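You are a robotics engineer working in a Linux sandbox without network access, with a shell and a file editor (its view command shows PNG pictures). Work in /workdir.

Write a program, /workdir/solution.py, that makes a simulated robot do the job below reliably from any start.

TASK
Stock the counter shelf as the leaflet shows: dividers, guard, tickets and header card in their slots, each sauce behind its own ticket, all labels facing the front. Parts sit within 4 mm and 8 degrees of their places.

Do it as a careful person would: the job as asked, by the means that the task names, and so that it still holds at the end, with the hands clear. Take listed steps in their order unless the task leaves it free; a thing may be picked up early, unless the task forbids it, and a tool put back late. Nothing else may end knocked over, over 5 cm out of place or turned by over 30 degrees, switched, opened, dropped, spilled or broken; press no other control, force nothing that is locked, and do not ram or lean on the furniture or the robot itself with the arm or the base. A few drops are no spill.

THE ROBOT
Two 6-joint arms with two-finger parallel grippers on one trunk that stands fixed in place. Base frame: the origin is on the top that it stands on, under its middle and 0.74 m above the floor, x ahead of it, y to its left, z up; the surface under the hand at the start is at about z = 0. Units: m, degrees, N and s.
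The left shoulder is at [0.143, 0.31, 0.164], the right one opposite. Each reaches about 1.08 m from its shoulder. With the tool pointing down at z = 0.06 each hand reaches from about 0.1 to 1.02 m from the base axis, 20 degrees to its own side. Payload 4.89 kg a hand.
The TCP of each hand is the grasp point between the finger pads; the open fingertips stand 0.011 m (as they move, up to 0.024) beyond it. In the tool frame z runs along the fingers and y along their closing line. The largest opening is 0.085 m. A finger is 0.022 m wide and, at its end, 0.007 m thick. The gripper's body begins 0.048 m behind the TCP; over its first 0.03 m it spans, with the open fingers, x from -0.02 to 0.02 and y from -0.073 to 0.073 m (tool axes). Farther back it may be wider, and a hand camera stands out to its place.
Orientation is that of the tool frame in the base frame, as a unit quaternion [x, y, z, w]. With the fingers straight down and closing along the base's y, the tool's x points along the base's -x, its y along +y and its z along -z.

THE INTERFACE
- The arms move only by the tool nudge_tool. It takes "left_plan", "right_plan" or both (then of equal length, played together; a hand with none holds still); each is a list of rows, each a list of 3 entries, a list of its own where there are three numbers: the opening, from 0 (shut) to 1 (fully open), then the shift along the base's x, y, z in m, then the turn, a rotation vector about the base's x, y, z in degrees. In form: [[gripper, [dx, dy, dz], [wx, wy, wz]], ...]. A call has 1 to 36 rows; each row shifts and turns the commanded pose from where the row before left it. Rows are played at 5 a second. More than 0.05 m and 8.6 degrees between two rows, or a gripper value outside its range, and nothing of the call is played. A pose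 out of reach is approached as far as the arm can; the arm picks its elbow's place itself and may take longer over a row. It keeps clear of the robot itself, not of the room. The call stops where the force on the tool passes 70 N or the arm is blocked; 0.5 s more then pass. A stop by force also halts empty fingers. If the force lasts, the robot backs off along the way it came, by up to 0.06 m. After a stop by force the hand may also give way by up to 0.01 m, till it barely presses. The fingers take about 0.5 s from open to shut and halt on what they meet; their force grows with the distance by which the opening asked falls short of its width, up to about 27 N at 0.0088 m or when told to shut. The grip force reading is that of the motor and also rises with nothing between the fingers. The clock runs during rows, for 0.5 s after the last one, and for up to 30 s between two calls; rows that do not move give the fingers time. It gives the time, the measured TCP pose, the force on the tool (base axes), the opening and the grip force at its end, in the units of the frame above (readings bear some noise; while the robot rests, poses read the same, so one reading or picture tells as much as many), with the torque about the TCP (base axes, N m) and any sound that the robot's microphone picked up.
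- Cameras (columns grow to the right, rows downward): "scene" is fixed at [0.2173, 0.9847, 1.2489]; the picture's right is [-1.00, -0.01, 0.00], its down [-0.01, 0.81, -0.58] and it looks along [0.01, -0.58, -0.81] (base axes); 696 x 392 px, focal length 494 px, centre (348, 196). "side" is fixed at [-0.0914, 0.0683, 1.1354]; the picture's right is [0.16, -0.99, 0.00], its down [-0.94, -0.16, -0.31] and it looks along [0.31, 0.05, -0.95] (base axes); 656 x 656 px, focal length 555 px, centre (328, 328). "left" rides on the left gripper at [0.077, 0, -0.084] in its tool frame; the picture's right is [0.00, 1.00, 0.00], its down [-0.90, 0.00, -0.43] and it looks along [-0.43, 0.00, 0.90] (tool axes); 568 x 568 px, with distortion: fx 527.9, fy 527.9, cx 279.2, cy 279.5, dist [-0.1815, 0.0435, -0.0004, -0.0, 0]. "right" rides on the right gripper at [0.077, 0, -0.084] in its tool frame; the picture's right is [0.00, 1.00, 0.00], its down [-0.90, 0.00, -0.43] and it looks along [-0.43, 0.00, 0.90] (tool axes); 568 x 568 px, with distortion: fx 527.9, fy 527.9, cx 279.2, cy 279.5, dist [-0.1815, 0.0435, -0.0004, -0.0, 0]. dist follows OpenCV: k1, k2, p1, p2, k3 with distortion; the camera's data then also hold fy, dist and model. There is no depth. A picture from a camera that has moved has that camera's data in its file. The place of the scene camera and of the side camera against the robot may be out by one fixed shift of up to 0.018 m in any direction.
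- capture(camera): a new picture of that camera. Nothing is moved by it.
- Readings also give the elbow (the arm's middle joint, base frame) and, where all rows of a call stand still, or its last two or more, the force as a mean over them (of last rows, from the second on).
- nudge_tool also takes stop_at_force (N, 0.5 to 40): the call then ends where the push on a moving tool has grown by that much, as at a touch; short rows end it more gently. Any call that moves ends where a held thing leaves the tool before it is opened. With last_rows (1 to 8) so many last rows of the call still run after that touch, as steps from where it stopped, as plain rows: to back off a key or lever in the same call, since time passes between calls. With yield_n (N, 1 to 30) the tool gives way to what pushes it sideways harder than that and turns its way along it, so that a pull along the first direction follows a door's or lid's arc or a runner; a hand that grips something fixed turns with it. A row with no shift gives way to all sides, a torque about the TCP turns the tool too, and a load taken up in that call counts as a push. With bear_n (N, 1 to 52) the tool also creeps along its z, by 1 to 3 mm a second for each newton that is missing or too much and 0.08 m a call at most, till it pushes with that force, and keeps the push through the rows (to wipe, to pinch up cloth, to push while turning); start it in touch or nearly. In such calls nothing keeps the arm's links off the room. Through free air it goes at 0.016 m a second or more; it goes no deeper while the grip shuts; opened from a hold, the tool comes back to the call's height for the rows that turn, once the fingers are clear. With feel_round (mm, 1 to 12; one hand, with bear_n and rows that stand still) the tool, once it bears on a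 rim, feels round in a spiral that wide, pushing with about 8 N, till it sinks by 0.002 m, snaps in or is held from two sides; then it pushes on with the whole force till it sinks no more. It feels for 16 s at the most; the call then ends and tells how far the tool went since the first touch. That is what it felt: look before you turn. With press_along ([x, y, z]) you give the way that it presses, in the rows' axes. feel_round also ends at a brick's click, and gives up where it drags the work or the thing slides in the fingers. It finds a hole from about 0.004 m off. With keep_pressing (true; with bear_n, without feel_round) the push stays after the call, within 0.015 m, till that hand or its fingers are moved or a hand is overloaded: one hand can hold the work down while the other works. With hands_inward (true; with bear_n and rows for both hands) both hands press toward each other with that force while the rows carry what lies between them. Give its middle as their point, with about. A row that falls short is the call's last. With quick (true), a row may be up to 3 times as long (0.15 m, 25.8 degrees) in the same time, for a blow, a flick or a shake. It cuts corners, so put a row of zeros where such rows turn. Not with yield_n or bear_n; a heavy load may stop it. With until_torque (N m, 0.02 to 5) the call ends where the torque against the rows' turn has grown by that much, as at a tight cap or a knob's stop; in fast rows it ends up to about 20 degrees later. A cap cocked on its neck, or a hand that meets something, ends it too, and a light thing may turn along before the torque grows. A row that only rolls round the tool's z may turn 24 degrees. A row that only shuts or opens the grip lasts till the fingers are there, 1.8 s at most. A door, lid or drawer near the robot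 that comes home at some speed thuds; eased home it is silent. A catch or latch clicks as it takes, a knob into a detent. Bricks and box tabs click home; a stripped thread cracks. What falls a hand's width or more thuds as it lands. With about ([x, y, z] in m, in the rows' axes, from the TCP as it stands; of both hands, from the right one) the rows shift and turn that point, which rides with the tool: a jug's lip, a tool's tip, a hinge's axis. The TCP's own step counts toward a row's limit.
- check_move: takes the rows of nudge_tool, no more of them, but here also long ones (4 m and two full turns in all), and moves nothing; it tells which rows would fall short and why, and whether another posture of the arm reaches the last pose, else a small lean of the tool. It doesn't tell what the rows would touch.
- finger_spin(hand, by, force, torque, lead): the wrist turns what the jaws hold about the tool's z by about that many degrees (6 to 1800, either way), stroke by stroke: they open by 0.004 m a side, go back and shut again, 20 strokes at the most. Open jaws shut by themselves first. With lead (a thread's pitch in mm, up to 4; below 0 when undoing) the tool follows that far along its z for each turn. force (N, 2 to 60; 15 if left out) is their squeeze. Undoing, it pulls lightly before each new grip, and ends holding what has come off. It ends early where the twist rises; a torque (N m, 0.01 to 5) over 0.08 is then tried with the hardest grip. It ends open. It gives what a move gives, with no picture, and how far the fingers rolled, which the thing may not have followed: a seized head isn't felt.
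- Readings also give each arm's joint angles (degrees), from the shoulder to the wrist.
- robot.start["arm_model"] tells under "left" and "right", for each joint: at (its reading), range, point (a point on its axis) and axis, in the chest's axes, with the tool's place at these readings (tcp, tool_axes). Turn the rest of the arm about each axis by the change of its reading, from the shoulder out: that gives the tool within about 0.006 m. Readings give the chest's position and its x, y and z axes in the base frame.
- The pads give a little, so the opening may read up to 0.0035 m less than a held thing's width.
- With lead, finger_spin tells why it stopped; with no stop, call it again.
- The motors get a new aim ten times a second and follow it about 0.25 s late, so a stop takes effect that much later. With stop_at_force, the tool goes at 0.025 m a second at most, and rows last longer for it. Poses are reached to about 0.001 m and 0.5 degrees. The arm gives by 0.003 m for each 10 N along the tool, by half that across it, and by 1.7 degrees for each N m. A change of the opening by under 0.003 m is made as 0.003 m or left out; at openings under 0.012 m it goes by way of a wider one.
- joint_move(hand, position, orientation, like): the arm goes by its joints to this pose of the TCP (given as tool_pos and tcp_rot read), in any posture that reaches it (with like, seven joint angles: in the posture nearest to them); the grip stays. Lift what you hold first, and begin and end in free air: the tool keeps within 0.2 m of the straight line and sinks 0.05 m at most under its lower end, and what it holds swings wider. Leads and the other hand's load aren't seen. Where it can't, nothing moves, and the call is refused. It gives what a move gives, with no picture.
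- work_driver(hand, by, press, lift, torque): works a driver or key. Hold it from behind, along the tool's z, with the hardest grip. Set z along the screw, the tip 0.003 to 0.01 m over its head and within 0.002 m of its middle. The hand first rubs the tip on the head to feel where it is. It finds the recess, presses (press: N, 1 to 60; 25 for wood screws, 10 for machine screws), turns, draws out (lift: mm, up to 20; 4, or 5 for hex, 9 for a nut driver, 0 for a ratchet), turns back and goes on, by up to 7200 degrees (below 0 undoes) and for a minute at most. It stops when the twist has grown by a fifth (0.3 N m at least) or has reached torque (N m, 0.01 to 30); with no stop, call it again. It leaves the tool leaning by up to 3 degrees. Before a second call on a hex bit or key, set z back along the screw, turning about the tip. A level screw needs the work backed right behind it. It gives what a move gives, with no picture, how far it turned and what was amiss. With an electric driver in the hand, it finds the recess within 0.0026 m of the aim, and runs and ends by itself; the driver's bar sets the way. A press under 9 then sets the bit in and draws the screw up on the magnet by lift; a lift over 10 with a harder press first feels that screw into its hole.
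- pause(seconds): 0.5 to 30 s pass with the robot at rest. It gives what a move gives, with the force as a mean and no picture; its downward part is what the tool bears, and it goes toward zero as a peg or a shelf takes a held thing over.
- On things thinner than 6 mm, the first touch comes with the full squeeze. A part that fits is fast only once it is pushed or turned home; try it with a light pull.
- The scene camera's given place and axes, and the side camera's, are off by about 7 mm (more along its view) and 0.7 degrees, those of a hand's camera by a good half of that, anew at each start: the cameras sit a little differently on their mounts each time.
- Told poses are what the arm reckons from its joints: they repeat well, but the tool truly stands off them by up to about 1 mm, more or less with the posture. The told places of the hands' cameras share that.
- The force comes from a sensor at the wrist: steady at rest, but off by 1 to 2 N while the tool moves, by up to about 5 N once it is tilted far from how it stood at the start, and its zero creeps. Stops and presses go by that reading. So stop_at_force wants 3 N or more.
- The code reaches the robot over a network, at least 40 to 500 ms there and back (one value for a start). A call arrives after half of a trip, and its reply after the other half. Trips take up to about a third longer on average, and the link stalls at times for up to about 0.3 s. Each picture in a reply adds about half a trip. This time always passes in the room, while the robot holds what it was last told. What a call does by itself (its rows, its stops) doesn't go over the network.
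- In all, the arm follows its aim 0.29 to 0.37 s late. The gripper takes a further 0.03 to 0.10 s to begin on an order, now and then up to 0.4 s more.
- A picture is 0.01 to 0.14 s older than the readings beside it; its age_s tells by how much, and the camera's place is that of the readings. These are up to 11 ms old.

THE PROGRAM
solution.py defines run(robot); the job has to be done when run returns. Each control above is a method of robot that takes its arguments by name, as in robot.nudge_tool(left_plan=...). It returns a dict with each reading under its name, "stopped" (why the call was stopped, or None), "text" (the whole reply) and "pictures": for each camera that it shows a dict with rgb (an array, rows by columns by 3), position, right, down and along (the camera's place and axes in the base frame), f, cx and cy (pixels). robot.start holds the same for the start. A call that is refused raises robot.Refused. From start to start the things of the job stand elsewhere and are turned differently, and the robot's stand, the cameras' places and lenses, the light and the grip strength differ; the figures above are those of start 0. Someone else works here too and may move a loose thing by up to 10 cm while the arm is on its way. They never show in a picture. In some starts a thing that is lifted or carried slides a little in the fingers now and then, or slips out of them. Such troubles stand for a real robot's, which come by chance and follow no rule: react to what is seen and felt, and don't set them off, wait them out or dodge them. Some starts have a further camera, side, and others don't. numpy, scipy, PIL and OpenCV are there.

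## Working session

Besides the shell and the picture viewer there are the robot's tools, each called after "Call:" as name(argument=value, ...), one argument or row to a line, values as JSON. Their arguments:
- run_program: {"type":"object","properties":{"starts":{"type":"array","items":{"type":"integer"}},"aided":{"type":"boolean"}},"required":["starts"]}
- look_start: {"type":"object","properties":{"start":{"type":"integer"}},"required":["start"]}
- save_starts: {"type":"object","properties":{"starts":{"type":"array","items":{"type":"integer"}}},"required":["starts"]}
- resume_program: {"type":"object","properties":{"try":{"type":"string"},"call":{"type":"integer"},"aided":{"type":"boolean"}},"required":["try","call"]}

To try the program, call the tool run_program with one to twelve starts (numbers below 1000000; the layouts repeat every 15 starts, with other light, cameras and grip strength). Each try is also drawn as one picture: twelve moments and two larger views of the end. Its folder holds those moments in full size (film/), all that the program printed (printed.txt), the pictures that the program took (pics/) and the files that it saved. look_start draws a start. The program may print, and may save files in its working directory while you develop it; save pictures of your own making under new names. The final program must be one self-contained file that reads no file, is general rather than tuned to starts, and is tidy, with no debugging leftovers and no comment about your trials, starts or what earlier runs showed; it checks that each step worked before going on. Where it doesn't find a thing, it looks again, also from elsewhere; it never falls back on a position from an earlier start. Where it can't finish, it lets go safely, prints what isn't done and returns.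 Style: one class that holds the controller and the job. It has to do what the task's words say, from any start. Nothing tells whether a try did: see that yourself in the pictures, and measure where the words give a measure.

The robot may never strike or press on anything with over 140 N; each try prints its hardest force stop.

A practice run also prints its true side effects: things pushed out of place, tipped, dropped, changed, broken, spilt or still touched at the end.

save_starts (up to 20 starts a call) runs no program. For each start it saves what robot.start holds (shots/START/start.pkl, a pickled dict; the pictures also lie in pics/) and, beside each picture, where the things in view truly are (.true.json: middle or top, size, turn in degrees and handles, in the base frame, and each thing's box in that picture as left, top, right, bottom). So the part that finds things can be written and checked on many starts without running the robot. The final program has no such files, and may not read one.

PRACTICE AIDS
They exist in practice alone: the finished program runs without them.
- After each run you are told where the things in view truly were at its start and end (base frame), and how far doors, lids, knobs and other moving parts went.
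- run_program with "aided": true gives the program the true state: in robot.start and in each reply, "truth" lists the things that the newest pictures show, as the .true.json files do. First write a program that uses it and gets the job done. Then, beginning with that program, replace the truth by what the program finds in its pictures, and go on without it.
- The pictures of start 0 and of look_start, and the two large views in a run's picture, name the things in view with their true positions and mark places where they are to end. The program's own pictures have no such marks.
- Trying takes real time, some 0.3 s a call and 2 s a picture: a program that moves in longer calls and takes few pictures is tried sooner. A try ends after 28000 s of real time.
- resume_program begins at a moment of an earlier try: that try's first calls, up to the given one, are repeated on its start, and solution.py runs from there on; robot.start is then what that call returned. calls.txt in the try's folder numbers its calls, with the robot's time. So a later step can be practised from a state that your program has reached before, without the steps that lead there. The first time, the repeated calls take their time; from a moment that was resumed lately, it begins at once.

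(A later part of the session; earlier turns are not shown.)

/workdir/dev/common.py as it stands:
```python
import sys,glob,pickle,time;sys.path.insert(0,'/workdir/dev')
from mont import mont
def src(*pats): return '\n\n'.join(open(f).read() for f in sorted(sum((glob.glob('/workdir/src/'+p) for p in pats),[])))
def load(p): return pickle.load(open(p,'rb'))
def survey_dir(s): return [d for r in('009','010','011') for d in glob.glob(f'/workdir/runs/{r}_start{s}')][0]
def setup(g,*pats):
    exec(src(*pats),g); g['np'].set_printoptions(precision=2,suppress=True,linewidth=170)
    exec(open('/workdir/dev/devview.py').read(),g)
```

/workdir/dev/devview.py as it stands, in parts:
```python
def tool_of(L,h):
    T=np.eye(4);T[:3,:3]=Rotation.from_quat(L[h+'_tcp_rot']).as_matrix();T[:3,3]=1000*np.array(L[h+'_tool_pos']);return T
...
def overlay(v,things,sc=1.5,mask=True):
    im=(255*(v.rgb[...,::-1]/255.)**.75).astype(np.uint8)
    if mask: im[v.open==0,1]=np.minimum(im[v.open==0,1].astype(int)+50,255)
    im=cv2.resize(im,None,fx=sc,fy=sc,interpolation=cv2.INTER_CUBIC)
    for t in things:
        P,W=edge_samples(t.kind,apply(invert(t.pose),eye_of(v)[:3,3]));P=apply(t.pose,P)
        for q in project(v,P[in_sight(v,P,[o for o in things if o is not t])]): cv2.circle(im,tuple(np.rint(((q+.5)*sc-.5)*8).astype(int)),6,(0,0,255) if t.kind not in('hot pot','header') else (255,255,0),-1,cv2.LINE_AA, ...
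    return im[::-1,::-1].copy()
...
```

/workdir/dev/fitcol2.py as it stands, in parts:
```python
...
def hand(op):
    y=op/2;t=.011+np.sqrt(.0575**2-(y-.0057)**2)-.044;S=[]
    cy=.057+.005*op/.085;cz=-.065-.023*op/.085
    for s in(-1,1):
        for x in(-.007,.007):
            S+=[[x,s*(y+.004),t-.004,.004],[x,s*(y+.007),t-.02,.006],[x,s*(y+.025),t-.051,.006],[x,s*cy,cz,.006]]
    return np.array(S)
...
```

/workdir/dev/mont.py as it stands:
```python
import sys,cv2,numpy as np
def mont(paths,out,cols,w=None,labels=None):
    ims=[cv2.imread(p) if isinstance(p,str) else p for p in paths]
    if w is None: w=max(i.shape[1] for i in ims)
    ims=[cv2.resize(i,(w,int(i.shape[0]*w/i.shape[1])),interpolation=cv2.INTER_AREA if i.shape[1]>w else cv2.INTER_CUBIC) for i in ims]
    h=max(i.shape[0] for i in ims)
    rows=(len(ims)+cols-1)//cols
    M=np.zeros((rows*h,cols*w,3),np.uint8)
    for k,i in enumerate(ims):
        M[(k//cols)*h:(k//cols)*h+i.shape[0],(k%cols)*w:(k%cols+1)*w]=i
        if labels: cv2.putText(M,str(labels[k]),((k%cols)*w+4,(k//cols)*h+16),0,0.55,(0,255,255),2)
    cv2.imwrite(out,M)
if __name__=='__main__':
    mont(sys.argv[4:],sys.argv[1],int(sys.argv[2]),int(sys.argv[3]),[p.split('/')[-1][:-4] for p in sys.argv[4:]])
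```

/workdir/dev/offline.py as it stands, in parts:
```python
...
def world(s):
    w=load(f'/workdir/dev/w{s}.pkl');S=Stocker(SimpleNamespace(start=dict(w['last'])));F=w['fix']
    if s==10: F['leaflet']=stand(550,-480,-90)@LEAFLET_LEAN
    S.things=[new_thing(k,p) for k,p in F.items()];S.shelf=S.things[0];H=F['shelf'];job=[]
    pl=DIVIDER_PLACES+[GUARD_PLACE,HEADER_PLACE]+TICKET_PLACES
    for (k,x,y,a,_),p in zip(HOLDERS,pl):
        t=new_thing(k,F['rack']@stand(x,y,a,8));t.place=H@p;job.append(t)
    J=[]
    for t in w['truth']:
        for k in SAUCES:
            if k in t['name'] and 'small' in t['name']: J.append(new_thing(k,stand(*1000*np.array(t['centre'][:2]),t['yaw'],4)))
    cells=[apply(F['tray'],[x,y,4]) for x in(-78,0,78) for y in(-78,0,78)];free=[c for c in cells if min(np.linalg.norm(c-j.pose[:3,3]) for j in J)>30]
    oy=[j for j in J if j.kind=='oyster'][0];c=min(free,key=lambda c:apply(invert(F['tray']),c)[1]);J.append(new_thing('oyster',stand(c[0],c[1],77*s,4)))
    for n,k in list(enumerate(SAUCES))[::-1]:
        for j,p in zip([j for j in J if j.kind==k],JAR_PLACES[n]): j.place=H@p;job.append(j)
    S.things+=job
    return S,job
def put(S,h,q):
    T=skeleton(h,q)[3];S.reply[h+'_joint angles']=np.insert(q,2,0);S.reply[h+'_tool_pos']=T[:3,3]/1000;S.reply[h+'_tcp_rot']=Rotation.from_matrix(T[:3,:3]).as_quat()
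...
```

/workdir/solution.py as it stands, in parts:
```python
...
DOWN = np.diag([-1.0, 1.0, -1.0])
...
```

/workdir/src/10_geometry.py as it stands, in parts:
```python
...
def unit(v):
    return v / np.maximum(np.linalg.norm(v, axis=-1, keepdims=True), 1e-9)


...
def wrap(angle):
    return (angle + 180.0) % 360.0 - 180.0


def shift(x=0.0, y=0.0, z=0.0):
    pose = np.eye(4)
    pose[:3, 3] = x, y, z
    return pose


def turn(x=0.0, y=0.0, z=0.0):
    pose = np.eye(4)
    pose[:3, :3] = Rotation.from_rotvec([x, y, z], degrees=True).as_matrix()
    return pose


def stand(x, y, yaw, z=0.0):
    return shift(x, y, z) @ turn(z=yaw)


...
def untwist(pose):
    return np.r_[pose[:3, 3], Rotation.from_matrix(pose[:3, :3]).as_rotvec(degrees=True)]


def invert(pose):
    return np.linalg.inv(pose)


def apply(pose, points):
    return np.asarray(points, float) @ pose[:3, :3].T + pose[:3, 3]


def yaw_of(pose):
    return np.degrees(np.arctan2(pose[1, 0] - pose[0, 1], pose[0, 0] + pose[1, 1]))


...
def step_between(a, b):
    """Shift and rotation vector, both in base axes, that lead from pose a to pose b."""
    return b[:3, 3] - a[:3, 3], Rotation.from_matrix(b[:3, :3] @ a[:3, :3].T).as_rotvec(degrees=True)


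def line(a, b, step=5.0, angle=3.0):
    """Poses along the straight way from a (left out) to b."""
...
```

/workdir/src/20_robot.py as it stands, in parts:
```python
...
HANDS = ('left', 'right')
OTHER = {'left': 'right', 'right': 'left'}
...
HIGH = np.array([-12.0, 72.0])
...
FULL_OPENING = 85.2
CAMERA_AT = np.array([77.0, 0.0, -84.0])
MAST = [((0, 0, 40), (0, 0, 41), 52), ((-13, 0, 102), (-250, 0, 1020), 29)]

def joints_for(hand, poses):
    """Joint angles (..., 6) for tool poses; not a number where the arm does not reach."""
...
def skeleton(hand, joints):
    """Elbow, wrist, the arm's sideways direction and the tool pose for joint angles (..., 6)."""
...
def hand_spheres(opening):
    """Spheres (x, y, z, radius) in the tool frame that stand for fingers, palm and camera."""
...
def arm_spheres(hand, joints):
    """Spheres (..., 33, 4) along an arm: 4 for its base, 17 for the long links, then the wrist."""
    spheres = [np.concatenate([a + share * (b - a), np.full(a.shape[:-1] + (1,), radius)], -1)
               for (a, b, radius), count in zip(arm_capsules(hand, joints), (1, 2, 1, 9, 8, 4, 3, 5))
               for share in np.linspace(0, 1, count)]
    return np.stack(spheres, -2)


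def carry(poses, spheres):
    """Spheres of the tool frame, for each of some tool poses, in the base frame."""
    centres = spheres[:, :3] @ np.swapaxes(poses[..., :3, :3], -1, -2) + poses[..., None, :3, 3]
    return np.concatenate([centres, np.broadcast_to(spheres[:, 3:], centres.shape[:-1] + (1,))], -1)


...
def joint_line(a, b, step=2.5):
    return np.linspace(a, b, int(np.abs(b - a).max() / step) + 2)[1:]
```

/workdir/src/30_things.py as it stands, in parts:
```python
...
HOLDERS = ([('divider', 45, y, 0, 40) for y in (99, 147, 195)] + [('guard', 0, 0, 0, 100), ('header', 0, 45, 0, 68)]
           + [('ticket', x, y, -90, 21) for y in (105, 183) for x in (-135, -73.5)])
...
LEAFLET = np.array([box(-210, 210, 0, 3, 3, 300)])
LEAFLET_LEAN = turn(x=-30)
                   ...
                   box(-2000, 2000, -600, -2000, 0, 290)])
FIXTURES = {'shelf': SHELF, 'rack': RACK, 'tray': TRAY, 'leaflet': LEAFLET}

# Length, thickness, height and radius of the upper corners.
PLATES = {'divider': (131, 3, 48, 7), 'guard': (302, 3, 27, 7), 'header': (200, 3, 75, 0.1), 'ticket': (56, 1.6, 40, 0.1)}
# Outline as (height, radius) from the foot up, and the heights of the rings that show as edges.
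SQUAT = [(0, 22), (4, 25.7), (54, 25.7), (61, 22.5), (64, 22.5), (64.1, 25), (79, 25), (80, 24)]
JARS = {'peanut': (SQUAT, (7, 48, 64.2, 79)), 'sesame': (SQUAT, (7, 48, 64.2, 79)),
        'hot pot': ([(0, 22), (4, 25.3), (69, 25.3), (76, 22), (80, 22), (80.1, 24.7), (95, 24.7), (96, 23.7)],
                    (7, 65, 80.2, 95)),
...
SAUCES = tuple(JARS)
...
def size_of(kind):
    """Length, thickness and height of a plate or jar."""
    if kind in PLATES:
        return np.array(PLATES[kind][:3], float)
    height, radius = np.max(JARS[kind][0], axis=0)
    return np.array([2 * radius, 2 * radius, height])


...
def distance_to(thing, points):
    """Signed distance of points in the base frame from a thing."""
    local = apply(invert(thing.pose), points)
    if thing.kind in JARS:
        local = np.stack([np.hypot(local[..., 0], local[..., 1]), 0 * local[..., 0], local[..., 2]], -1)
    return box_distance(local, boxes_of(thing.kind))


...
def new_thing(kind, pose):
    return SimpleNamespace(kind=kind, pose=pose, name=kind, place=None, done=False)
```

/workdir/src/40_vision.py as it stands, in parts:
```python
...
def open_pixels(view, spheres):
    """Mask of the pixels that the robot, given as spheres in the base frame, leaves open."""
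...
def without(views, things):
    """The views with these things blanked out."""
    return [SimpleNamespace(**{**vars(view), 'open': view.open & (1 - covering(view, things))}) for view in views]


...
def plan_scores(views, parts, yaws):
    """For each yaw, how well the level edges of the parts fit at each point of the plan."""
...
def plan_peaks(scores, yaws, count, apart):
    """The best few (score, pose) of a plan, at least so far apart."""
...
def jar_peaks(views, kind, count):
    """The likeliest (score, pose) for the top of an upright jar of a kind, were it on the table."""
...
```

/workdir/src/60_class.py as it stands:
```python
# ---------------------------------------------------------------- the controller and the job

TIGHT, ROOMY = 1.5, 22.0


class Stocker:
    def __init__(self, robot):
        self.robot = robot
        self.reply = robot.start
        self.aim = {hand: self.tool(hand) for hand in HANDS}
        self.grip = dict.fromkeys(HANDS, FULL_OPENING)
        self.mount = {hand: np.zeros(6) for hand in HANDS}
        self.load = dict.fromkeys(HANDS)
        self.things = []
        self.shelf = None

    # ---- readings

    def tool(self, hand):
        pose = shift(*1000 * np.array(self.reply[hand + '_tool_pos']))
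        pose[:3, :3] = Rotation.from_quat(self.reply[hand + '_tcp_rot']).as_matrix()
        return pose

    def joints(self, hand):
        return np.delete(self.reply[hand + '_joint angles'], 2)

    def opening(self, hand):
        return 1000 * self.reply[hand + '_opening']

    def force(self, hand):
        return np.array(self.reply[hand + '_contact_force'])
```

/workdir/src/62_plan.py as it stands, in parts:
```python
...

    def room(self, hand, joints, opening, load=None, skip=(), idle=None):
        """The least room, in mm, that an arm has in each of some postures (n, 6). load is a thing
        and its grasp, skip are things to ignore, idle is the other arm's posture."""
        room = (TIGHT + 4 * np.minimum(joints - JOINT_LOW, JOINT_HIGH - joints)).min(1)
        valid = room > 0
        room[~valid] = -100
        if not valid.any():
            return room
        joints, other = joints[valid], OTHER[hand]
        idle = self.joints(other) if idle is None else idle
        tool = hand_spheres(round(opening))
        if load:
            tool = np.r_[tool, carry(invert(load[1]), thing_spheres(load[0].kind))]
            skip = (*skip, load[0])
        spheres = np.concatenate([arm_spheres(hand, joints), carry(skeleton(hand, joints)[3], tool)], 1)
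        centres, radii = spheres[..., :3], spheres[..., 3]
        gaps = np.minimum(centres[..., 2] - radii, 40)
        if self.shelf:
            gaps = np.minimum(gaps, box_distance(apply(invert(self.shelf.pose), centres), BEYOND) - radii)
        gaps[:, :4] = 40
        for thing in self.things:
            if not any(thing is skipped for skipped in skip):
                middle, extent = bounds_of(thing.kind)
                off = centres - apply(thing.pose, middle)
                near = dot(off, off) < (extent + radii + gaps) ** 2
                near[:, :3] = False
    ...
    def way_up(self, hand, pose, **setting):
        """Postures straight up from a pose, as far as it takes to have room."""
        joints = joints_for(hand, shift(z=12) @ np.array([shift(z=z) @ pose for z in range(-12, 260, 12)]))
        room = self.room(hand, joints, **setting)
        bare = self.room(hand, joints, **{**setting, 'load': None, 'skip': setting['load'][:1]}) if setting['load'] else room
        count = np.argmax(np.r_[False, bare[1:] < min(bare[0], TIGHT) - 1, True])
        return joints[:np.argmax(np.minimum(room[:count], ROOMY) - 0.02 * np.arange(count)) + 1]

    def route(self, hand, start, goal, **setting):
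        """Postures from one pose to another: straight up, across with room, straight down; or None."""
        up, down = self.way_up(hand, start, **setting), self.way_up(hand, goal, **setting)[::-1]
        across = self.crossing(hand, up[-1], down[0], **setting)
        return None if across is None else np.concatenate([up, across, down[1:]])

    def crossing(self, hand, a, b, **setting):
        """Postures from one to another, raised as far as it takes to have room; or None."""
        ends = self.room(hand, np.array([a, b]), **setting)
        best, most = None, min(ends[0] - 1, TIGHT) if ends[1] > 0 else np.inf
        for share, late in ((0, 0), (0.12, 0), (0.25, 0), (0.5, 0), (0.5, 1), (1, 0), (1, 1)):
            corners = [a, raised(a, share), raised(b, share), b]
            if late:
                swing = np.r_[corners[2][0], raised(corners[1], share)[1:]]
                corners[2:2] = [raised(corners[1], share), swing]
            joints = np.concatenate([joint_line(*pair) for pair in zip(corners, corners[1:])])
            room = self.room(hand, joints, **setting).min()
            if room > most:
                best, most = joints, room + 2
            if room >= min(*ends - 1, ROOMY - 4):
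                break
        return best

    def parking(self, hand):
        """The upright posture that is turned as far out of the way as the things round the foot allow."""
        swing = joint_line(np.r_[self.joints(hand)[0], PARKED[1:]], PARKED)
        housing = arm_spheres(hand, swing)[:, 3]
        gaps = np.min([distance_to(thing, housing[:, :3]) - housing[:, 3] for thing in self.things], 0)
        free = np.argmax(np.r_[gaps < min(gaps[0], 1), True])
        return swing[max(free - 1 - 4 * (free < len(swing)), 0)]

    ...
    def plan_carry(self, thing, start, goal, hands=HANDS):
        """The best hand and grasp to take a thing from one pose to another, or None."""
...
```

```bash
cd /workdir; python3 - <<'E'
p='/workdir/src/20_robot.py';s=open(p).read()
s=s.replace("CAMERA_AT = np.array([77.0, 0.0, -84.0])\n","CAMERA_SLANT = 25.4\nCAMERA = shift(77, 0, -84) @ turn(y=-CAMERA_SLANT)\n")
s+='''

def gaze(target, yaw, slant, distance):
    """The tool pose whose camera looks at a point along a yaw, so far off the vertical."""
    eye = shift(*target) @ turn(z=yaw) @ turn(y=-slant) @ DOWN @ shift(z=-distance)
    return eye @ invert(CAMERA)


def paced(hand, joints):
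    """Tool poses, one a row, along a way of postures; the pace eases at each of its bends."""
    joints = joints[np.r_[True, np.abs(np.diff(joints, axis=0)).max(1) > 1e-6]]
    steps, poses = np.diff(joints, axis=0), skeleton(hand, joints)[3]
    spins = np.einsum('nij,nij->n', poses[1:, :3, :3], poses[:-1, :3, :3])
    effort = np.max([np.linalg.norm(np.diff(poses[:, :3, 3], axis=0), axis=1) / 38, np.abs(steps).max(1, initial=0) / 6,
                     np.degrees(np.arccos(np.clip((spins - 1) / 2, -1, 1))) / 7], 0)
    spent = np.r_[0, np.cumsum(effort)]
    bends = np.flatnonzero(dot(unit(steps[1:]), unit(steps[:-1])) < 0.9) + 1
    marks = spent[np.r_[0, bends, -1]]
    times = []
    for begin, end in zip(marks, marks[1:]):
        count = int(end - begin) + 4
        pace = np.minimum(np.minimum(np.arange(count), np.arange(count)[::-1]) * 0.4 + 0.2, 1)
        times.extend(begin + (end - begin) * np.cumsum(pace) / pace.sum())
    return skeleton(hand, np.transpose([np.interp(times, spent, column) for column in joints.T]))[3]
'''
open(p,'w').write(s)
p='/workdir/src/62_plan.py';s=open(p).read()
s=s.replace("idle=None):\n        \"\"\"The least","idle=None, high=False):\n        \"\"\"The least")
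s=s.replace("idle is the other arm's posture.\"\"\"","idle is the other arm's posture; with high, it\n        counts as little room to be lower than the tallest loose thing.\"\"\"")
s=s.replace("        gaps = np.minimum(centres[..., 2] - radii, 40)\n","        lowest = centres[..., 2] - radii\n        gaps = np.minimum(np.minimum(lowest, np.maximum(lowest - 115, 3 + lowest / 40)) if high else lowest, 40)\n")
s=s.replace("""joints = joints_for(hand, shift(z=12) @ np.array([shift(z=z) @ pose for z in range(-12, 260, 12)]))
        room = self.room(hand, joints, **setting)
        bare = self.room(hand, joints, **{**setting, 'load': None, 'skip': setting['load'][:1]}) if setting['load'] else room
""","""joints = joints_for(hand, np.array([shift(z=z) @ pose for z in range(0, 260, 12)]))
        room = self.room(hand, joints, high=True, **setting)
        bare = self.room(hand, joints, **{**setting, 'load': None, 'skip': setting['load'][:1]}) if setting['load'] else room
""")
s=s.replace("ends = self.room(hand, np.array([a, b]), **setting)","ends = self.room(hand, np.array([a, b]), high=True, **setting)").replace("room = self.room(hand, joints, **setting).min()","room = self.room(hand, joints, high=True, **setting).min()")
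open(p,'w').write(s)
E
cat > src/63_move.py <<'E'
    # ---- moving

    def play(self, hand, poses, rest=2, **options):
        """Lead a hand through poses, one a row. Tells whether it came through without a stop."""
        rows = []
        for pose in [*poses] + [poses[-1]] * rest:
            move, spin = step_between(self.aim[hand], pose)
            rows.append([self.grip[hand] / FULL_OPENING, (move / 1000).round(7).tolist(), spin.round(5).tolist()])
            self.aim[hand] = pose
        for first in range(0, len(rows), 36):
            self.reply = self.robot.nudge_tool(**{hand + '_plan': rows[first:first + 36]}, **options)
            if self.reply['stopped']:
                self.aim[hand] = self.tool(hand)
                return False
        return True

    def arrived(self, hand):
        move, spin = step_between(self.tool(hand), self.aim[hand])
        if np.linalg.norm(move) < 4 and np.linalg.norm(spin) < 2:
            return True
        self.aim[hand] = self.tool(hand)
        return False

    def follow(self, hand, joints):
        return joints is not None and self.play(hand, paced(hand, joints)) and self.arrived(hand)

    def posture(self, hand):
        joints = joints_for(hand, self.aim[hand])
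        return joints if np.isfinite(joints).all() else self.joints(hand)

    def setting(self, hand):
        return dict(opening=max(self.grip[hand], self.opening(hand)), load=self.load[hand])

    def travel(self, hand, pose):
        return self.follow(hand, self.route(hand, self.aim[hand], pose, **self.setting(hand)))

    def creep(self, hand, pose, force=5, step=5.0):
        """Go straight to a pose, but stop at a touch. Tells whether the way was free."""
        return self.play(hand, line(self.aim[hand], pose, step, 2), stop_at_force=force)

    def settle(self, hand, pose, within=0.2):
        """Work the tool onto a pose close by, against the play in its joints."""
        for _ in range(6):
            move, spin = step_between(self.tool(hand), pose)
            if np.linalg.norm(move) < within and np.linalg.norm(spin) < within / 2:
                break
            self.aim[hand] = self.tool(hand)
            if not self.play(hand, line(self.aim[hand], pose, 4, 2)):
                return False
        self.aim[hand] = pose
        return True

    def set_grip(self, hand, opening):
        self.grip[hand] = opening
        self.play(hand, [self.aim[hand]], rest=4)

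    def park(self, hand):
        goal = self.parking(hand)
        if np.abs(self.joints(hand) - goal).max() < 3:
            return True
        up = self.way_up(hand, self.aim[hand], **self.setting(hand))
        across = self.crossing(hand, up[-1], goal, **self.setting(hand))
        return across is not None and self.follow(hand, np.r_[up, across])
E
cat > src/64_look.py <<'E'
    # ---- looking

    def picture(self, hand):
        shot = self.robot.capture(camera=hand)['pictures'][hand]
        camera = np.eye(4)
        camera[:3] = np.c_[shot['right'], shot['down'], shot['along'], 1000 * np.array(shot['position'])]
        view = SimpleNamespace(rgb=shot['rgb'], smooth=cv2.GaussianBlur(shot['rgb'].astype(np.float32), (0, 0), 0.7),
                               camera=camera, mount=self.mount[hand], lens=shot['dist'], focal=shot['f'],
                               centre=np.array([shot['cx'], shot['cy']]))
        spheres = []
        for arm in HANDS:
            links, fingers = arm_spheres(arm, self.joints(arm)) * [1, 1, 1, 0.92], hand_spheres(round(self.opening(arm)))
            if arm == hand:
                links, fingers = links[:21], fingers[fingers[:, 0] < 40]
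            spheres += [links, carry(self.tool(arm), fingers + [0, 0, 0, 2.5 if view.mount.any() else 5])]
        view.open = open_pixels(view, np.concatenate(spheres))
        view.white = np.percentile(view.smooth[view.open > 0].mean(1), 85)
        return view

    def glance(self, hand, target):
        """Turn the wrist alone until its camera faces a point, and take a picture."""
        now = self.posture(hand)
        wrists = np.array(list(product(range(0, 141, 5), range(30, 151, 5), range(-165, 166, 15))))
        joints = np.c_[np.tile(now[:3], (len(wrists), 1)), wrists]
        poses = skeleton(hand, joints)[3]
        eyes = poses @ CAMERA @ turn(y=6)
        astray = unit(target - eyes[:, :3, 3]) - eyes[:, :3, 2]
        cost = 100 * dot(astray, astray) + poses[:, 2, 1] ** 2 + (1 + poses[:, 2, 2]) ** 2 + ((wrists[:, 2] - now[5]) / 500) ** 2
        for goal in joints[np.argsort(cost)[:40]]:
            way = np.r_[[now], joint_line(now, goal)]
            room = self.room(hand, way, **self.setting(hand))
            if room.min() >= min(room[0], ROOMY / 2):
                self.follow(hand, way)
                break
        return self.picture(hand)

    def look(self, hand, target, distance, yaw=None, slant=CAMERA_SLANT):
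        """A picture of a point from about this distance, yaw and slant, or None if there is no way."""
        wishes = np.array(list(product(range(-180, 180, 15), (-20, -10, 0, 10), (1, 1.25, 1.6))), float)
        poses = np.array([gaze(target, (yaw or 0) + a, slant + b, distance * c) for a, b, c in wishes])
        joints = joints_for(hand, poses)
        cost = np.abs(wishes[:, 0]) / 25 * (yaw is not None) + np.abs(wishes[:, 1]) / 12 + 4 * wishes[:, 2]
        cost += np.abs(joints - self.posture(hand)).max(1) / 150
        fits = np.flatnonzero(self.room(hand, joints, high=True, **self.setting(hand)) > ROOMY / 2)
        for k in fits[np.argsort(cost[fits])][:6]:
            if self.travel(hand, poses[k]):
                return self.picture(hand)
        return None

    def calibrate(self, hand):
        """Learn how a hand's camera sits, from the shelf as it shows from all round."""
        views = [self.look(hand, apply(self.shelf.pose, [-15, y, 60]), distance, yaw_of(self.shelf.pose) + yaw)
                 for y, distance, yaw in ((0, 340, 135), (60, 215, 75), (0, 300, 0), (-60, 215, -75), (0, 340, -135))]
        views = [view for view in views if view]
        for reach in (12, 0):
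            (_, match), = fit(views, [self.shelf], self.things, [3, 3, 0.2, 0.02, 0.02, 0.5], reach, calibrate=True)
        return len(views) > 2 and match > 0.5
E
cat > dev/build.py <<'E'
import sys,glob
parts=[open(f).read() for f in sorted(glob.glob('/workdir/src/*.py'))]
out=parts[0]
for p in parts[1:]: out+=('\n' if p.startswith('    ') else '\n\n')+p
for f in sys.argv[1:]: out+='\n\n'+open(f).read()
open('/workdir/solution.py','w').write(out)
compile(out,'solution.py','exec')
E
cat > dev/hooks.py <<'E'
import pickle
np.set_printoptions(precision=2,suppress=True,linewidth=170)
LOG=open('log.txt','w')
def log(*a): print(*a,file=LOG,flush=True)
def xyw(T): return np.r_[T[:3,3],yaw_of(T)].round(1)
_pic=Stocker.picture;NP=[0]
def picture(self,hand):
    v=_pic(self,hand);v.n=NP[0];NP[0]+=1
    d={k:x for k,x in vars(v).items() if k!='smooth'};d.update(hand=hand,reply={k:x for k,x in self.reply.items() if k not in('pictures','arm_model')},things=[(t.kind,t.pose) for t in self.things],load=self.load[hand] and (self.load[hand][0].kind,self.load[hand][1]))
    d['open']=np.packbits(d['open']);d['rgb']=cv2.imencode('.png',d['rgb'])[1]
    pickle.dump(d,open(f'v{v.n}.pkl','wb'));log('pic',v.n,hand,'t',self.reply['t']);return v
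Stocker.picture=picture
_play=Stocker.play
def play(self,hand,poses,rest=2,**o):
    r=_play(self,hand,poses,rest,**o);m,w=step_between(poses[-1],self.tool(hand))
    log(f' play {hand[0]} n{len(poses)} t{self.reply["t"]:.0f}',poses[-1][:3,3].round(1),'err',m.round(1),w.round(2),'F',self.force(hand).round(1),'T',self.reply[hand+'_torque'],f'op {self.opening(hand):.1f}',o or '',self.reply['stopped'] or '',[l for l in self.reply['text'].split('\n') if 'sound' in l or 'short' in l] or '')
    return r
Stocker.play=play
def true_of(S,t):
    c=apply(t.pose,[0,0,size_of(t.kind)[2]/2]);L=[x for x in S.reply.get('truth',[]) if t.kind in x['name'] and ('ticket' in x['name'])==(t.kind=='ticket')]
    if not L: return None
    x=min(L,key=lambda x:np.linalg.norm(1000*np.array(x['centre'])-c));return (c-1000*np.array(x['centre'])).round(1),round(wrap(yaw_of(t.pose)-x['yaw']),1),x['tilt']
E
cat > dev/x1.py <<'E'
def run(robot):
    S=Stocker(robot)
    for h in HANDS:
        q=S.posture(h);S.follow(h,np.r_[[q],joint_line(q,np.r_[q[0],HIGH,60,90,q[5]])])
    V=[S.glance(h,np.array([290,y,40])) for h in HANDS for y in(420,140,-140,-420)]
    al=S.things
    for nm,parts,yaws in(('shelf',[('shelf',np.eye(4))],np.arange(-20,21,2.)),('rack',[('rack',np.eye(4))]+[(k,stand(x,y,w,8)) for k,x,y,w,_ in HOLDERS],np.arange(-44,45,2.)),('tray',[('tray',np.eye(4))],np.arange(-44,45,2.)),('leaflet',[('leaflet',LEAFLET_LEAN)],np.arange(-120,-59,2.))):
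        P=plan_peaks(plan_scores(without(V,al),parts,yaws),yaws,2,60);t=new_thing(nm,P[0][1]@parts[0][1]);al.append(t)
        r=fit(V,[t],al,[4,4,.3,0,0,1],reach=12,calibrate=True) if nm=='shelf' else fit(V,[t],al,[8,8,0,0,0,2],reach=16)
        print(nm,xyw(t.pose),r)
    S.shelf,rack=al[:2];W=without(V,[al[0],al[3]])
    J=[new_thing(k,p@shift(z=4)) for k in SAUCES for a,p in jar_peaks(W,k,2)];Pl=[new_thing(k,rack.pose@stand(x,y,w,8)) for k,x,y,w,_ in HOLDERS];al+=J+Pl
    print(S.mount)
    for h in HANDS: print('park',S.park(h))
    for h in HANDS:
        print(h,S.calibrate(h),S.mount[h],xyw(S.shelf.pose));print(S.park(h))
    h='right';V=[S.look(h,apply(rack.pose,[0,100,30]),330,y) for y in(-90,0,90,180)];V=[v for v in V if v]
    print(fit(V,[rack],al,[4,4,0,0,0,1],reach=8),np.array(fit(V,Pl,al,[3,1,.3,1,0,1],reach=8)).T)
    for t in Pl: print(t.kind,true_of(S,t))
    for t,pl in zip(Pl,DIVIDER_PLACES+[GUARD_PLACE,HEADER_PLACE]+TICKET_PLACES):
        if t not in (Pl[0],Pl[4],Pl[3],Pl[8]): continue
        p=S.plan_carry(t,t.pose,S.shelf.pose@pl)
        if not p: print(t.kind,'no plan');continue
        h=p.hand;S.park(OTHER[h]);S.set_grip(h,14);G=t.pose@p.grasp
        S.travel(h,shift(z=90)@G);v=S.picture(h);print(t.kind,h,fit([v],[t],al,[1,1,.3,1,0,1],reach=6),true_of(S,t));G=t.pose@p.grasp
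        S.creep(h,shift(z=22)@G);S.settle(h,shift(z=22)@G);S.picture(h);print(S.creep(h,G));S.set_grip(h,0);print('op',S.opening(h),S.force(h))
        S.load[h]=(t,p.grasp);S.picture(h)
        S.travel(h,shift(z=75 if t.kind!='header' else 35)@S.shelf.pose@pl@p.grasp);t.pose=S.tool(h)@invert(p.grasp);S.picture(h);print('  carried',true_of(S,t))
        S.settle(h,shift(z=30)@S.shelf.pose@pl@p.grasp if t.kind!='guard' else S.aim[h]);t.pose=S.tool(h)@invert(p.grasp);S.picture(h)
        print(S.creep(h,shift(z=-2)@S.shelf.pose@pl@p.grasp,4,1.5),untwist(invert(S.shelf.pose@pl)@S.tool(h)@invert(p.grasp)),S.force(h))
        t.pose=S.tool(h)@invert(p.grasp)
        S.set_grip(h,14);S.load[h]=None;S.creep(h,shift(z=40)@S.aim[h]);S.picture(h);print('  left',true_of(S,t))
E
python3 dev/build.py dev/hooks.py dev/x1.py
```

```text
(no output)
```

Call:
run_program(
  starts=[3],
  aided=true,
)

```text
start 3: the program crashed; ended at 67 s after 19 calls; force stops 0; side effects: none; picture: runs/013_start3/film.png
truly, at the start (base frame, m): shelf divider middle [0.418, -0.19, 0.032], turned -16.0 degrees; shelf divider middle [0.405, -0.236, 0.032], turned -16.0 degrees; shelf divider middle [0.391, -0.282, 0.032], turned -16.0 degrees; front guard middle [0.32, -0.364, 0.022], turned -16.0 degrees; header card middle [0.333, -0.321, 0.046], turned -16.0 degrees; peanut butter price ticket middle [0.22, -0.226, 0.028], turned -106.0 degrees; sesame paste price ticket middle [0.28, -0.243, 0.028], turned -106.0 degrees; hot pot dip price ticket middle [0.242, -0.151, 0.028], turned -106.0 degrees; oyster sauce price ticket middle [0.302, -0.168, 0.028], turned -106.0 degrees; small sesame paste jar middle [0.325, 0.477, 0.044], turned -29.0 degrees; small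 peanut butter jar middle [0.34, 0.401, 0.044], turned -114.0 degrees; small hot pot dip jar middle [0.356, 0.324, 0.052], turned -4.0 degrees; small peanut butter jar middle [0.402, 0.493, 0.044], turned -159.0 degrees; small sesame paste jar middle [0.417, 0.416, 0.044], turned -99.0 degrees; small hot pot dip jar middle [0.432, 0.339, 0.052], turned -64.0 degrees; small oyster sauce bottle middle [0.494, 0.431, 0.063], turned -134.0 degrees
truly, at the end (base frame, m): shelf divider middle [0.418, -0.19, 0.032], turned -16.0 degrees; shelf divider middle [0.405, -0.236, 0.032], turned -16.0 degrees; shelf divider middle [0.391, -0.282, 0.032], turned -16.0 degrees; front guard middle [0.32, -0.364, 0.022], turned -16.0 degrees; header card middle [0.333, -0.321, 0.046], turned -16.0 degrees; peanut butter price ticket middle [0.22, -0.226, 0.028], turned -106.0 degrees; sesame paste price ticket middle [0.28, -0.243, 0.028], turned -106.0 degrees; hot pot dip price ticket middle [0.242, -0.151, 0.028], turned -106.0 degrees; oyster sauce price ticket middle [0.302, -0.168, 0.028], turned -106.0 degrees; small sesame paste jar middle [0.325, 0.477, 0.044], turned -29.0 degrees; small peanut butter jar middle [0.34, 0.401, 0.044], turned -114.0 degrees; small hot pot dip jar middle [0.356, 0.324, 0.052], turned -4.0 degrees; small peanut butter jar middle [0.402, 0.493, 0.044], turned -159.0 degrees; small sesame paste jar middle [0.417, 0.416, 0.044], turned -99.0 degrees; small hot pot dip jar middle [0.432, 0.339, 0.052], turned -64.0 degrees; small oyster sauce bottle middle [0.494, 0.431, 0.063], turned -134.0 degrees
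shelf [338.6  70.9   0.1  -0. ] [(4774, np.float32(0.879842))]
rack [ 319.8 -365.1   -0.   -16.5] [(4457, np.float32(0.56972116))]
tray [414.9 413.6   0.   11.1] [(1307, np.float32(0.6097442))]
leaflet [427.3  93.   -0.1 -92.6] [(1592, np.float32(0.17745161))]
{'left': array([-1.84, -1.9 , -0.75,  0.48, -0.48, -0.35]), 'right': array([ 1.9 , -0.48,  1.84,  0.02,  0.04,  0.37])}
park True
park False
Traceback (most recent call last):
  File "solution.py", line 1052, in run
    print(h,S.calibrate(h),S.mount[h],xyw(S.shelf.pose));print(S.park(h))
            ~~~~~~~~~~~^^^
  File "solution.py", line 1009, in calibrate
    (_, match), = fit(views, [self.shelf], self.things, [3, 3, 0.2, 0.02, 0.02, 0.5], reach, calibrate=True)
                  ~~~^^^^^^^^^^^^^^^^^^^^^^^^^^^^^^^^^^^^^^^^^^^^^^^^^^^^^^^^^^^^^^^^^^^^^^^^^^^^^^^^^^^^^^^
  File "solution.py", line 652, in fit
    rows, offsets, weight, error = (np.concatenate(part) for part in zip(*blocks))
    ^^^^^^^^^^^^^^^^^^^^^^^^^^^^
ValueError: not enough values to unpack (expected 4, got 0)
```

```bash
cd /workdir; cat >> dev/devview.py <<'E'
def view_at(run,n,mounts=None):
    d=load(glob.glob(f'/workdir/runs/{run}*/v{n}.pkl')[0]);v=SimpleNamespace(**d);v.rgb=cv2.imdecode(d['rgb'],1);v.open=np.unpackbits(d['open'])[:568*568].reshape(568,568)
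    v.smooth=cv2.GaussianBlur(v.rgb.astype(np.float32),(0,0),0.7);v.things=[new_thing(k,p) for k,p in d['things']];v.tool=tool_of(v.reply,v.hand);v.truth=v.reply.get('truth')
    if mounts is not None: v.mount=mounts[v.hand]
    return v
E
cat > dev/show.py <<'E'
# show.py run cols width [-r] n n n   (-r: raw)
import sys;sys.path.insert(0,'/workdir/dev')
from common import *
setup(globals(),'[0-4]*.py')
a=sys.argv[1:];raw='-r' in a;a=[x for x in a if x!='-r'];V=[view_at(a[0],n) for n in a[3:]]
mont([overlay(v,[] if raw else v.things,max(1,int(a[2])/568),not raw) for v in V],'/tmp/m.png',int(a[1]),int(a[2]),a[3:])
E
python3 dev/show.py 013 4 400 0 1 2 3 4 5 6 7; cat runs/013*/log.txt | cut -c1-200
```

```text
 play l n9 t3 [418.  305.6 533.7] err [-0.2 -0.1  0.2] [0. 0. 0.] F [ 0.   0.1 -0.1] T [0.0, 0.02, 0.0] op 85.2   
 play r n12 t6 [ 324.6 -153.1  533.7] err [ 0.1  0.4 -0.3] [-0.   -0.11 -0.  ] F [-0.1 -0.3 -0.1] T [0.05, -0.01, -0.01] op 85.2   
 play l n19 t11 [374.5 303.2 520. ] err [-0.3  1.3  0.3] [ 0.03 -0.34 -0.16] F [-0.3 -0.8  0.2] T [0.12, -0.01, -0.01] op 85.2   
pic 0 left t 11.3
 play l n16 t16 [335.6 238.3 521.9] err [-0.6  0.9  0.4] [-0.04  0.17 -0.07] F [0.2 0.5 1. ] T [0.02, 0.02, 0.03] op 85.2   
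pic 1 left t 15.8
 play l n24 t22 [381.6 220.7 534.4] err [0.2 1.5 0.6] [ 0.15 -0.15  0.24] F [-0.5  0.1  1. ] T [0.06, -0.08, 0.07] op 85.2   
pic 2 left t 21.8
 play l n7 t24 [408.  166.1 569.5] err [-0.1  1.1  0.9] [-0.02 -0.09 -0.01] F [-0.6  0.8  1.7] T [0.08, -0.06, 0.07] op 85.2   
pic 3 left t 24.5
 play r n18 t29 [315.7 -44.9 577.1] err [-0.2 -0.  -0.5] [-0.02 -0.21  0.12] F [-0.5 -0.2  0.2] T [0.01, -0.08, -0.05] op 85.2   
pic 4 right t 29.3
 play r n6 t32 [ 325.9 -106.4  547. ] err [-0.2  0.5 -0.2] [-0.15  0.09  0.07] F [ 0.   0.4 -0.2] T [-0.06, 0.01, 0.0] op 85.2   
pic 5 right t 31.7
 play r n13 t36 [ 352.1 -163.8  544.3] err [ 0.4  0.1 -0.5] [-0.22  0.12  0.19] F [-0.1  0.8  0.2] T [-0.12, 0.0, -0.02] op 85.2   
pic 6 right t 35.6
 play r n9 t39 [ 358.7 -228.5  548.3] err [ 0.4 -0.2 -0.2] [-0.06 -0.15  0.22] F [-0.1  0.3  0.1] T [-0.04, 0.02, -0.01] op 85.2   
pic 7 right t 38.6
 play l n24 t67 [-99.  290.  687.8] err [-0.3  1.3  0.4] [-0.07  0.09 -0.23] F [ 0.4 -0.3  0.2] T [0.04, 0.08, 0.01] op 85.2   
```

View /tmp/m.png

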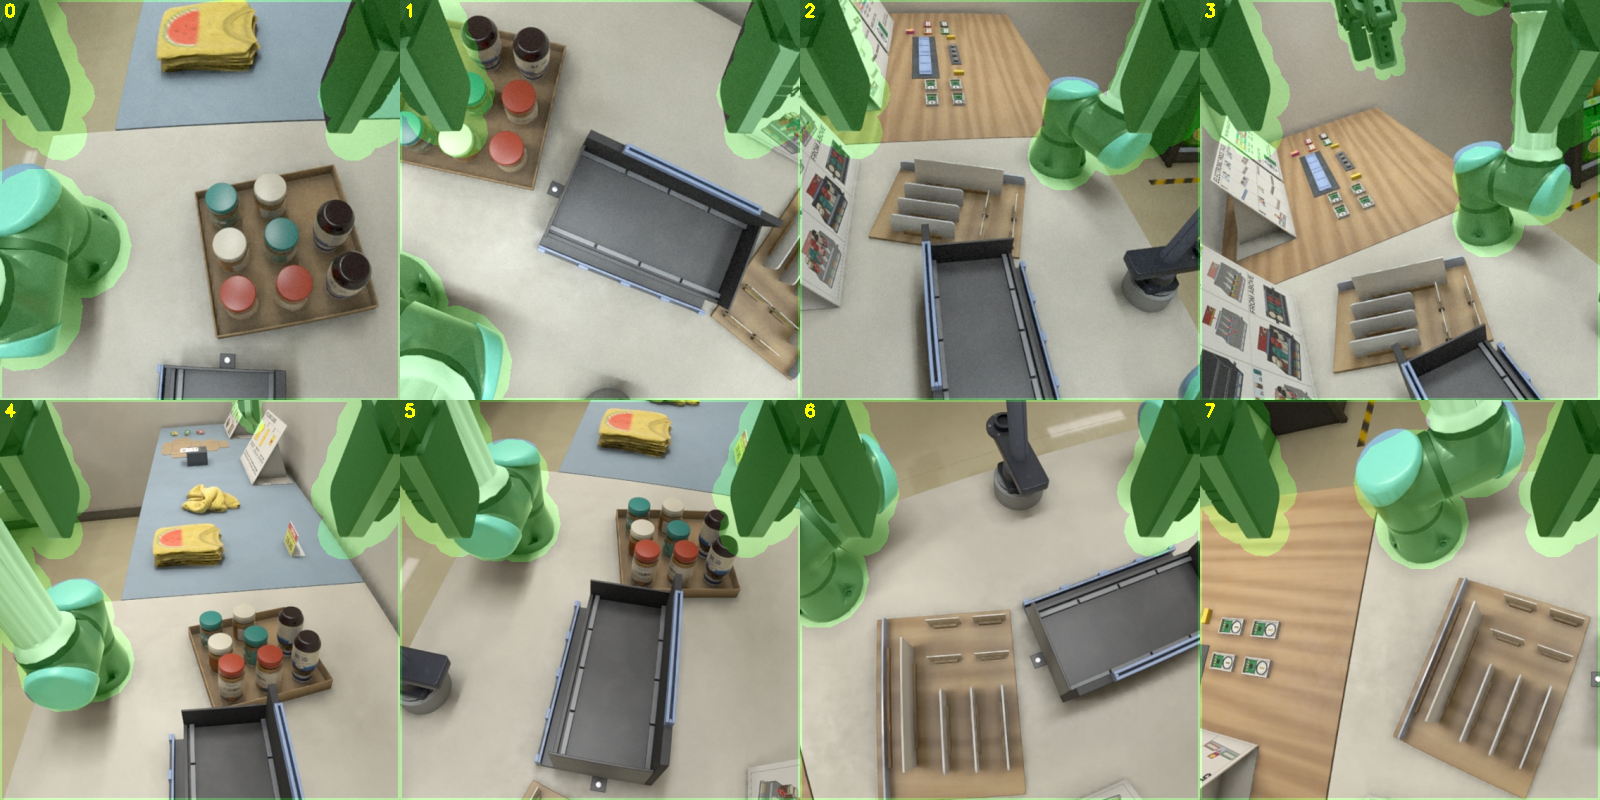

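```bash
cd /workdir; python3 - <<'E'
p='/workdir/src/30_things.py';s=open(p).read()
s=s.replace("""'leaflet': LEAFLET}
""","""'leaflet': LEAFLET}
# What each is sought by: its parts, the turns to try, and the share of its edges that must match.
SOUGHT = {'shelf': ([('shelf', np.eye(4))], np.arange(-20, 21, 2), 0.6),
          'rack': ([('rack', np.eye(4))] + [(kind, stand(x, y, yaw, 8)) for kind, x, y, yaw, _ in HOLDERS],
                   np.arange(-44, 45, 2), 0.38),
          'tray': ([('tray', np.eye(4))], np.arange(-44, 45, 2), 0.33),
          'leaflet': ([('leaflet', LEAFLET_LEAN)], np.arange(-120, -59, 2), 0.52)}
""")
open(p,'w').write(s)
E
cat > src/65_survey.py <<'E'
    # ---- taking stock of the counter

    def find_fixture(self, kind, views):
        parts, yaws, least = SOUGHT[kind]
        scores = plan_scores(without(views, self.things), parts, yaws)
        for score, pose in plan_peaks(scores, yaws, 4, 60):
            thing = new_thing(kind, pose @ parts[0][1])
            if kind == 'shelf':
                for mount in self.mount.values():
                    mount[:] = 0
                (count, match), = fit(views, [thing], [], [4, 4, 0.3, 0, 0, 1], 12, calibrate=True)
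            else:
                (count, match), = fit(views, [thing], self.things, [8, 8, 0, 0, 0, 2], 16)
            if score > 0.8 * scores.max() and count > 300 and match > least:
                return thing
        return None

    def find_jars(self, views):
        views = without(views, [self.fixture['shelf'], self.fixture['leaflet']])
        jars = []
        for kind in SAUCES:
            peaks = [(score, new_thing(kind, pose @ shift(z=4))) for score, pose in jar_peaks(views, kind, 4) if score > 0.1]
            peaks = [peak for peak in peaks if distance_to(self.fixture['tray'], peak[1].pose[:3, 3]) < 100]
            found = [jar for _, jar in peaks]
            matches = fit(views, found, self.things + found, [5, 5, 0, 0, 0, 0], 10) if found else []
            jars += [jar for jar, (_, match) in zip(found, matches) if match > 0.42][:2]
        return jars if len(jars) == 2 * len(SAUCES) else None

    def survey(self):
        """Find everything from high above. The shoulders keep still until it is known what stands round them."""
        def rise(lean, elbow):
            for hand in HANDS:
                now = self.posture(hand)
                self.follow(hand, np.r_[[now], joint_line(now, np.r_[now[0], lean, elbow, lean + elbow, 90, now[5]])])

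        def seek(what, finder):
            for lean, elbow, x in ((-4, 50, 400), (-20, 85, 200), (5, 45, 600), (None, None, None)):
                found = finder()
                if found:
                    return found
                if x is None:
                    raise RuntimeError(f'cannot find the {what}')
                rise(lean, elbow)
                views.extend(self.glance(hand, np.array([x, y, 40])) for hand in HANDS for y in (-350, 0, 350))

        rise(*HIGH)
        views = [self.glance(hand, np.array([x, SIDE[hand] * y, 40])) for hand in HANDS
                 for x, y in ((290, 400), (290, 130), (290, -140), (290, -420), (560, -330))]
        for kind in FIXTURES:
            self.fixture[kind] = seek(kind, lambda: self.find_fixture(kind, views))
            self.things.append(self.fixture[kind])
        self.things += seek('sauces', lambda: self.find_jars(views))
        self.things += [new_thing(kind, self.fixture['rack'].pose @ pose) for kind, pose in SOUGHT['rack'][0][1:]]
        return views
E
python3 - <<'E'
import re
p='/workdir/src/60_class.py';s=open(p).read()
s=s.replace("        self.shelf = None\n","        self.fixture = {}\n").replace("    # ---- readings\n","""    @property
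    def shelf(self):
        return self.fixture.get('shelf')

    # ---- readings
""")
open(p,'w').write(s)
p='/workdir/dev/offline.py';s=open(p).read();s=s.replace("S.shelf=S.things[0]","S.fixture={t.kind:t for t in S.things}");open(p,'w').write(s)
p='/workdir/dev/x1.py';s=open(p).read()
a=s.index("    for h in HANDS:\n        q=");b=s.index("    print(S.mount)")
s=s[:a]+"    S.survey();al=S.things;rack=S.fixture['rack'];Pl=al[-9:]\n"+s[b:]
s=s.replace("if t not in (Pl[0],Pl[4],Pl[3],Pl[8])","if not any(t is Pl[i] for i in (0,3,4,8))")
open(p,'w').write(s)
E
python3 dev/build.py dev/hooks.py dev/x1.py
```

```text
(no output)
```

Call:
run_program(
  starts=[3],
  aided=true,
)

```text
start 3: the program crashed; ended at 71 s after 23 calls; force stops 0; side effects: none; picture: runs/014_start3/film.png
truly, at the start (base frame, m): shelf divider middle [0.418, -0.19, 0.032], turned -16.0 degrees; shelf divider middle [0.405, -0.236, 0.032], turned -16.0 degrees; shelf divider middle [0.391, -0.282, 0.032], turned -16.0 degrees; front guard middle [0.32, -0.364, 0.022], turned -16.0 degrees; header card middle [0.333, -0.321, 0.046], turned -16.0 degrees; peanut butter price ticket middle [0.22, -0.226, 0.028], turned -106.0 degrees; sesame paste price ticket middle [0.28, -0.243, 0.028], turned -106.0 degrees; hot pot dip price ticket middle [0.242, -0.151, 0.028], turned -106.0 degrees; oyster sauce price ticket middle [0.302, -0.168, 0.028], turned -106.0 degrees; small sesame paste jar middle [0.325, 0.477, 0.044], turned -29.0 degrees; small peanut butter jar middle [0.34, 0.401, 0.044], turned -114.0 degrees; small hot pot dip jar middle [0.356, 0.324, 0.052], turned -4.0 degrees; small peanut butter jar middle [0.402, 0.493, 0.044], turned -159.0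 degrees; small sesame paste jar middle [0.417, 0.416, 0.044], turned -99.0 degrees; small hot pot dip jar middle [0.432, 0.339, 0.052], turned -64.0 degrees; small oyster sauce bottle middle [0.494, 0.431, 0.063], turned -134.0 degrees
truly, at the end (base frame, m): shelf divider middle [0.418, -0.19, 0.032], turned -16.0 degrees; shelf divider middle [0.405, -0.236, 0.032], turned -16.0 degrees; shelf divider middle [0.391, -0.282, 0.032], turned -16.0 degrees; front guard middle [0.32, -0.364, 0.022], turned -16.0 degrees; header card middle [0.333, -0.321, 0.046], turned -16.0 degrees; peanut butter price ticket middle [0.22, -0.226, 0.028], turned -106.0 degrees; sesame paste price ticket middle [0.28, -0.243, 0.028], turned -106.0 degrees; hot pot dip price ticket middle [0.242, -0.151, 0.028], turned -106.0 degrees; oyster sauce price ticket middle [0.302, -0.168, 0.028], turned -106.0 degrees; small sesame paste jar middle [0.325, 0.477, 0.044], turned -29.0 degrees; small peanut butter jar middle [0.34, 0.401, 0.044], turned -114.0 degrees; small hot pot dip jar middle [0.356, 0.324, 0.052], turned -4.0 degrees; small peanut butter jar middle [0.402, 0.493, 0.044], turned -159.0 degrees; small sesame paste jar middle [0.417, 0.416, 0.044], turned -99.0 degrees; small hot pot dip jar middle [0.432, 0.339, 0.052], turned -64.0 degrees; small oyster sauce bottle middle [0.494, 0.431, 0.063], turned -134.0 degrees
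{'left': array([-0.7 , -2.59, -0.51,  0.46, -0.49, -0.44]), 'right': array([ 1.54, -0.76,  1.23,  0.07,  0.03,  0.3 ])}
park True
park False
Traceback (most recent call last):
  File "solution.py", line 1108, in run
    print(h,S.calibrate(h),S.mount[h],xyw(S.shelf.pose));print(S.park(h))
            ~~~~~~~~~~~^^^
  File "solution.py", line 1019, in calibrate
    (_, match), = fit(views, [self.shelf], self.things, [3, 3, 0.2, 0.02, 0.02, 0.5], reach, calibrate=True)
                  ~~~^^^^^^^^^^^^^^^^^^^^^^^^^^^^^^^^^^^^^^^^^^^^^^^^^^^^^^^^^^^^^^^^^^^^^^^^^^^^^^^^^^^^^^^
  File "solution.py", line 658, in fit
    rows, offsets, weight, error = (np.concatenate(part) for part in zip(*blocks))
    ^^^^^^^^^^^^^^^^^^^^^^^^^^^^
ValueError: not enough values to unpack (expected 4, got 0)
```

```bash
cd /workdir; tail -3 runs/014*/log.txt | cut -c1-200; cat >> dev/offline.py <<'E'
def from_view(run,n):
    v=view_at(run,n);S=Stocker(SimpleNamespace(start=dict(v.reply)));S.things=v.things;S.fixture={t.kind:t for t in v.things if t.kind in FIXTURES};return S,v
E
cat > /tmp/d.py <<'E'
sys_argv=[];import sys;sys.argv=sys.argv[:1]
exec(open('/workdir/dev/offline.py').read())
S,job=world(3);v=view_at('014',9);S.reply=dict(v.reply);put(S,'left',PARKED);q=S.joints('right');print(q)
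for h,qq in(('right',q),):
  W=joint_line(qq,PARKED,5);print(S.room(h,W,85,high=True))
  print(S.room(h,W,85,high=True,idle=np.array([0,-15,40,25,90,0.])))
print(skeleton('left',PARKED)[3],skeleton('right',PARKED)[3])
E
python3 /tmp/d.py
```

```text
 play r n8 t40 [ 429.6 -217.8  603.8] err [0.4 0.6 0.4] [ 0.   -0.22  0.01] F [-0.1 -0.2 -0.6] T [-0.03, -0.04, -0.02] op 85.2   
pic 9 right t 40.5
 play l n24 t71 [-99.  290.  687.8] err [0.1 0.  0.3] [-0.01 -0.16 -0.3 ] F [ 0.1 -0.6  0.2] T [0.1, 0.03, 0.0] op 85.2   
[  24.5  -12.    72.1   80.2  115.2 -149.9]
[  2.55   2.55   2.55   2.55   2.55   2.55   2.55   2.55   2.55   2.55   2.55   2.55   2.55   2.55   2.55   2.55   2.55   2.55   2.55   2.55   2.55   2.55   2.55   2.55
   2.55   2.55   2.55  -0.5   -5.83 -10.92]
[  2.55   2.55   2.55   2.55   2.55   2.55   2.55   2.55   2.55   2.55   2.55   2.55   2.55   2.55   2.55   2.55   2.55   2.55   2.55   2.55   2.55   2.55   2.55   2.55
   2.55   2.55   2.55  -0.5   -5.83 -10.92]
[[  0.17   0.98  -0.   -99.  ]
 [  0.98  -0.17  -0.   289.97]
 [ -0.    -0.    -1.   687.79]
 [  0.     0.     0.     1.  ]] [[   0.17   -0.98   -0.    -99.  ]
 [  -0.98   -0.17    0.   -289.97]
 [  -0.      0.     -1.    687.79]
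 [   0.      0.      0.      1.  ]]
```

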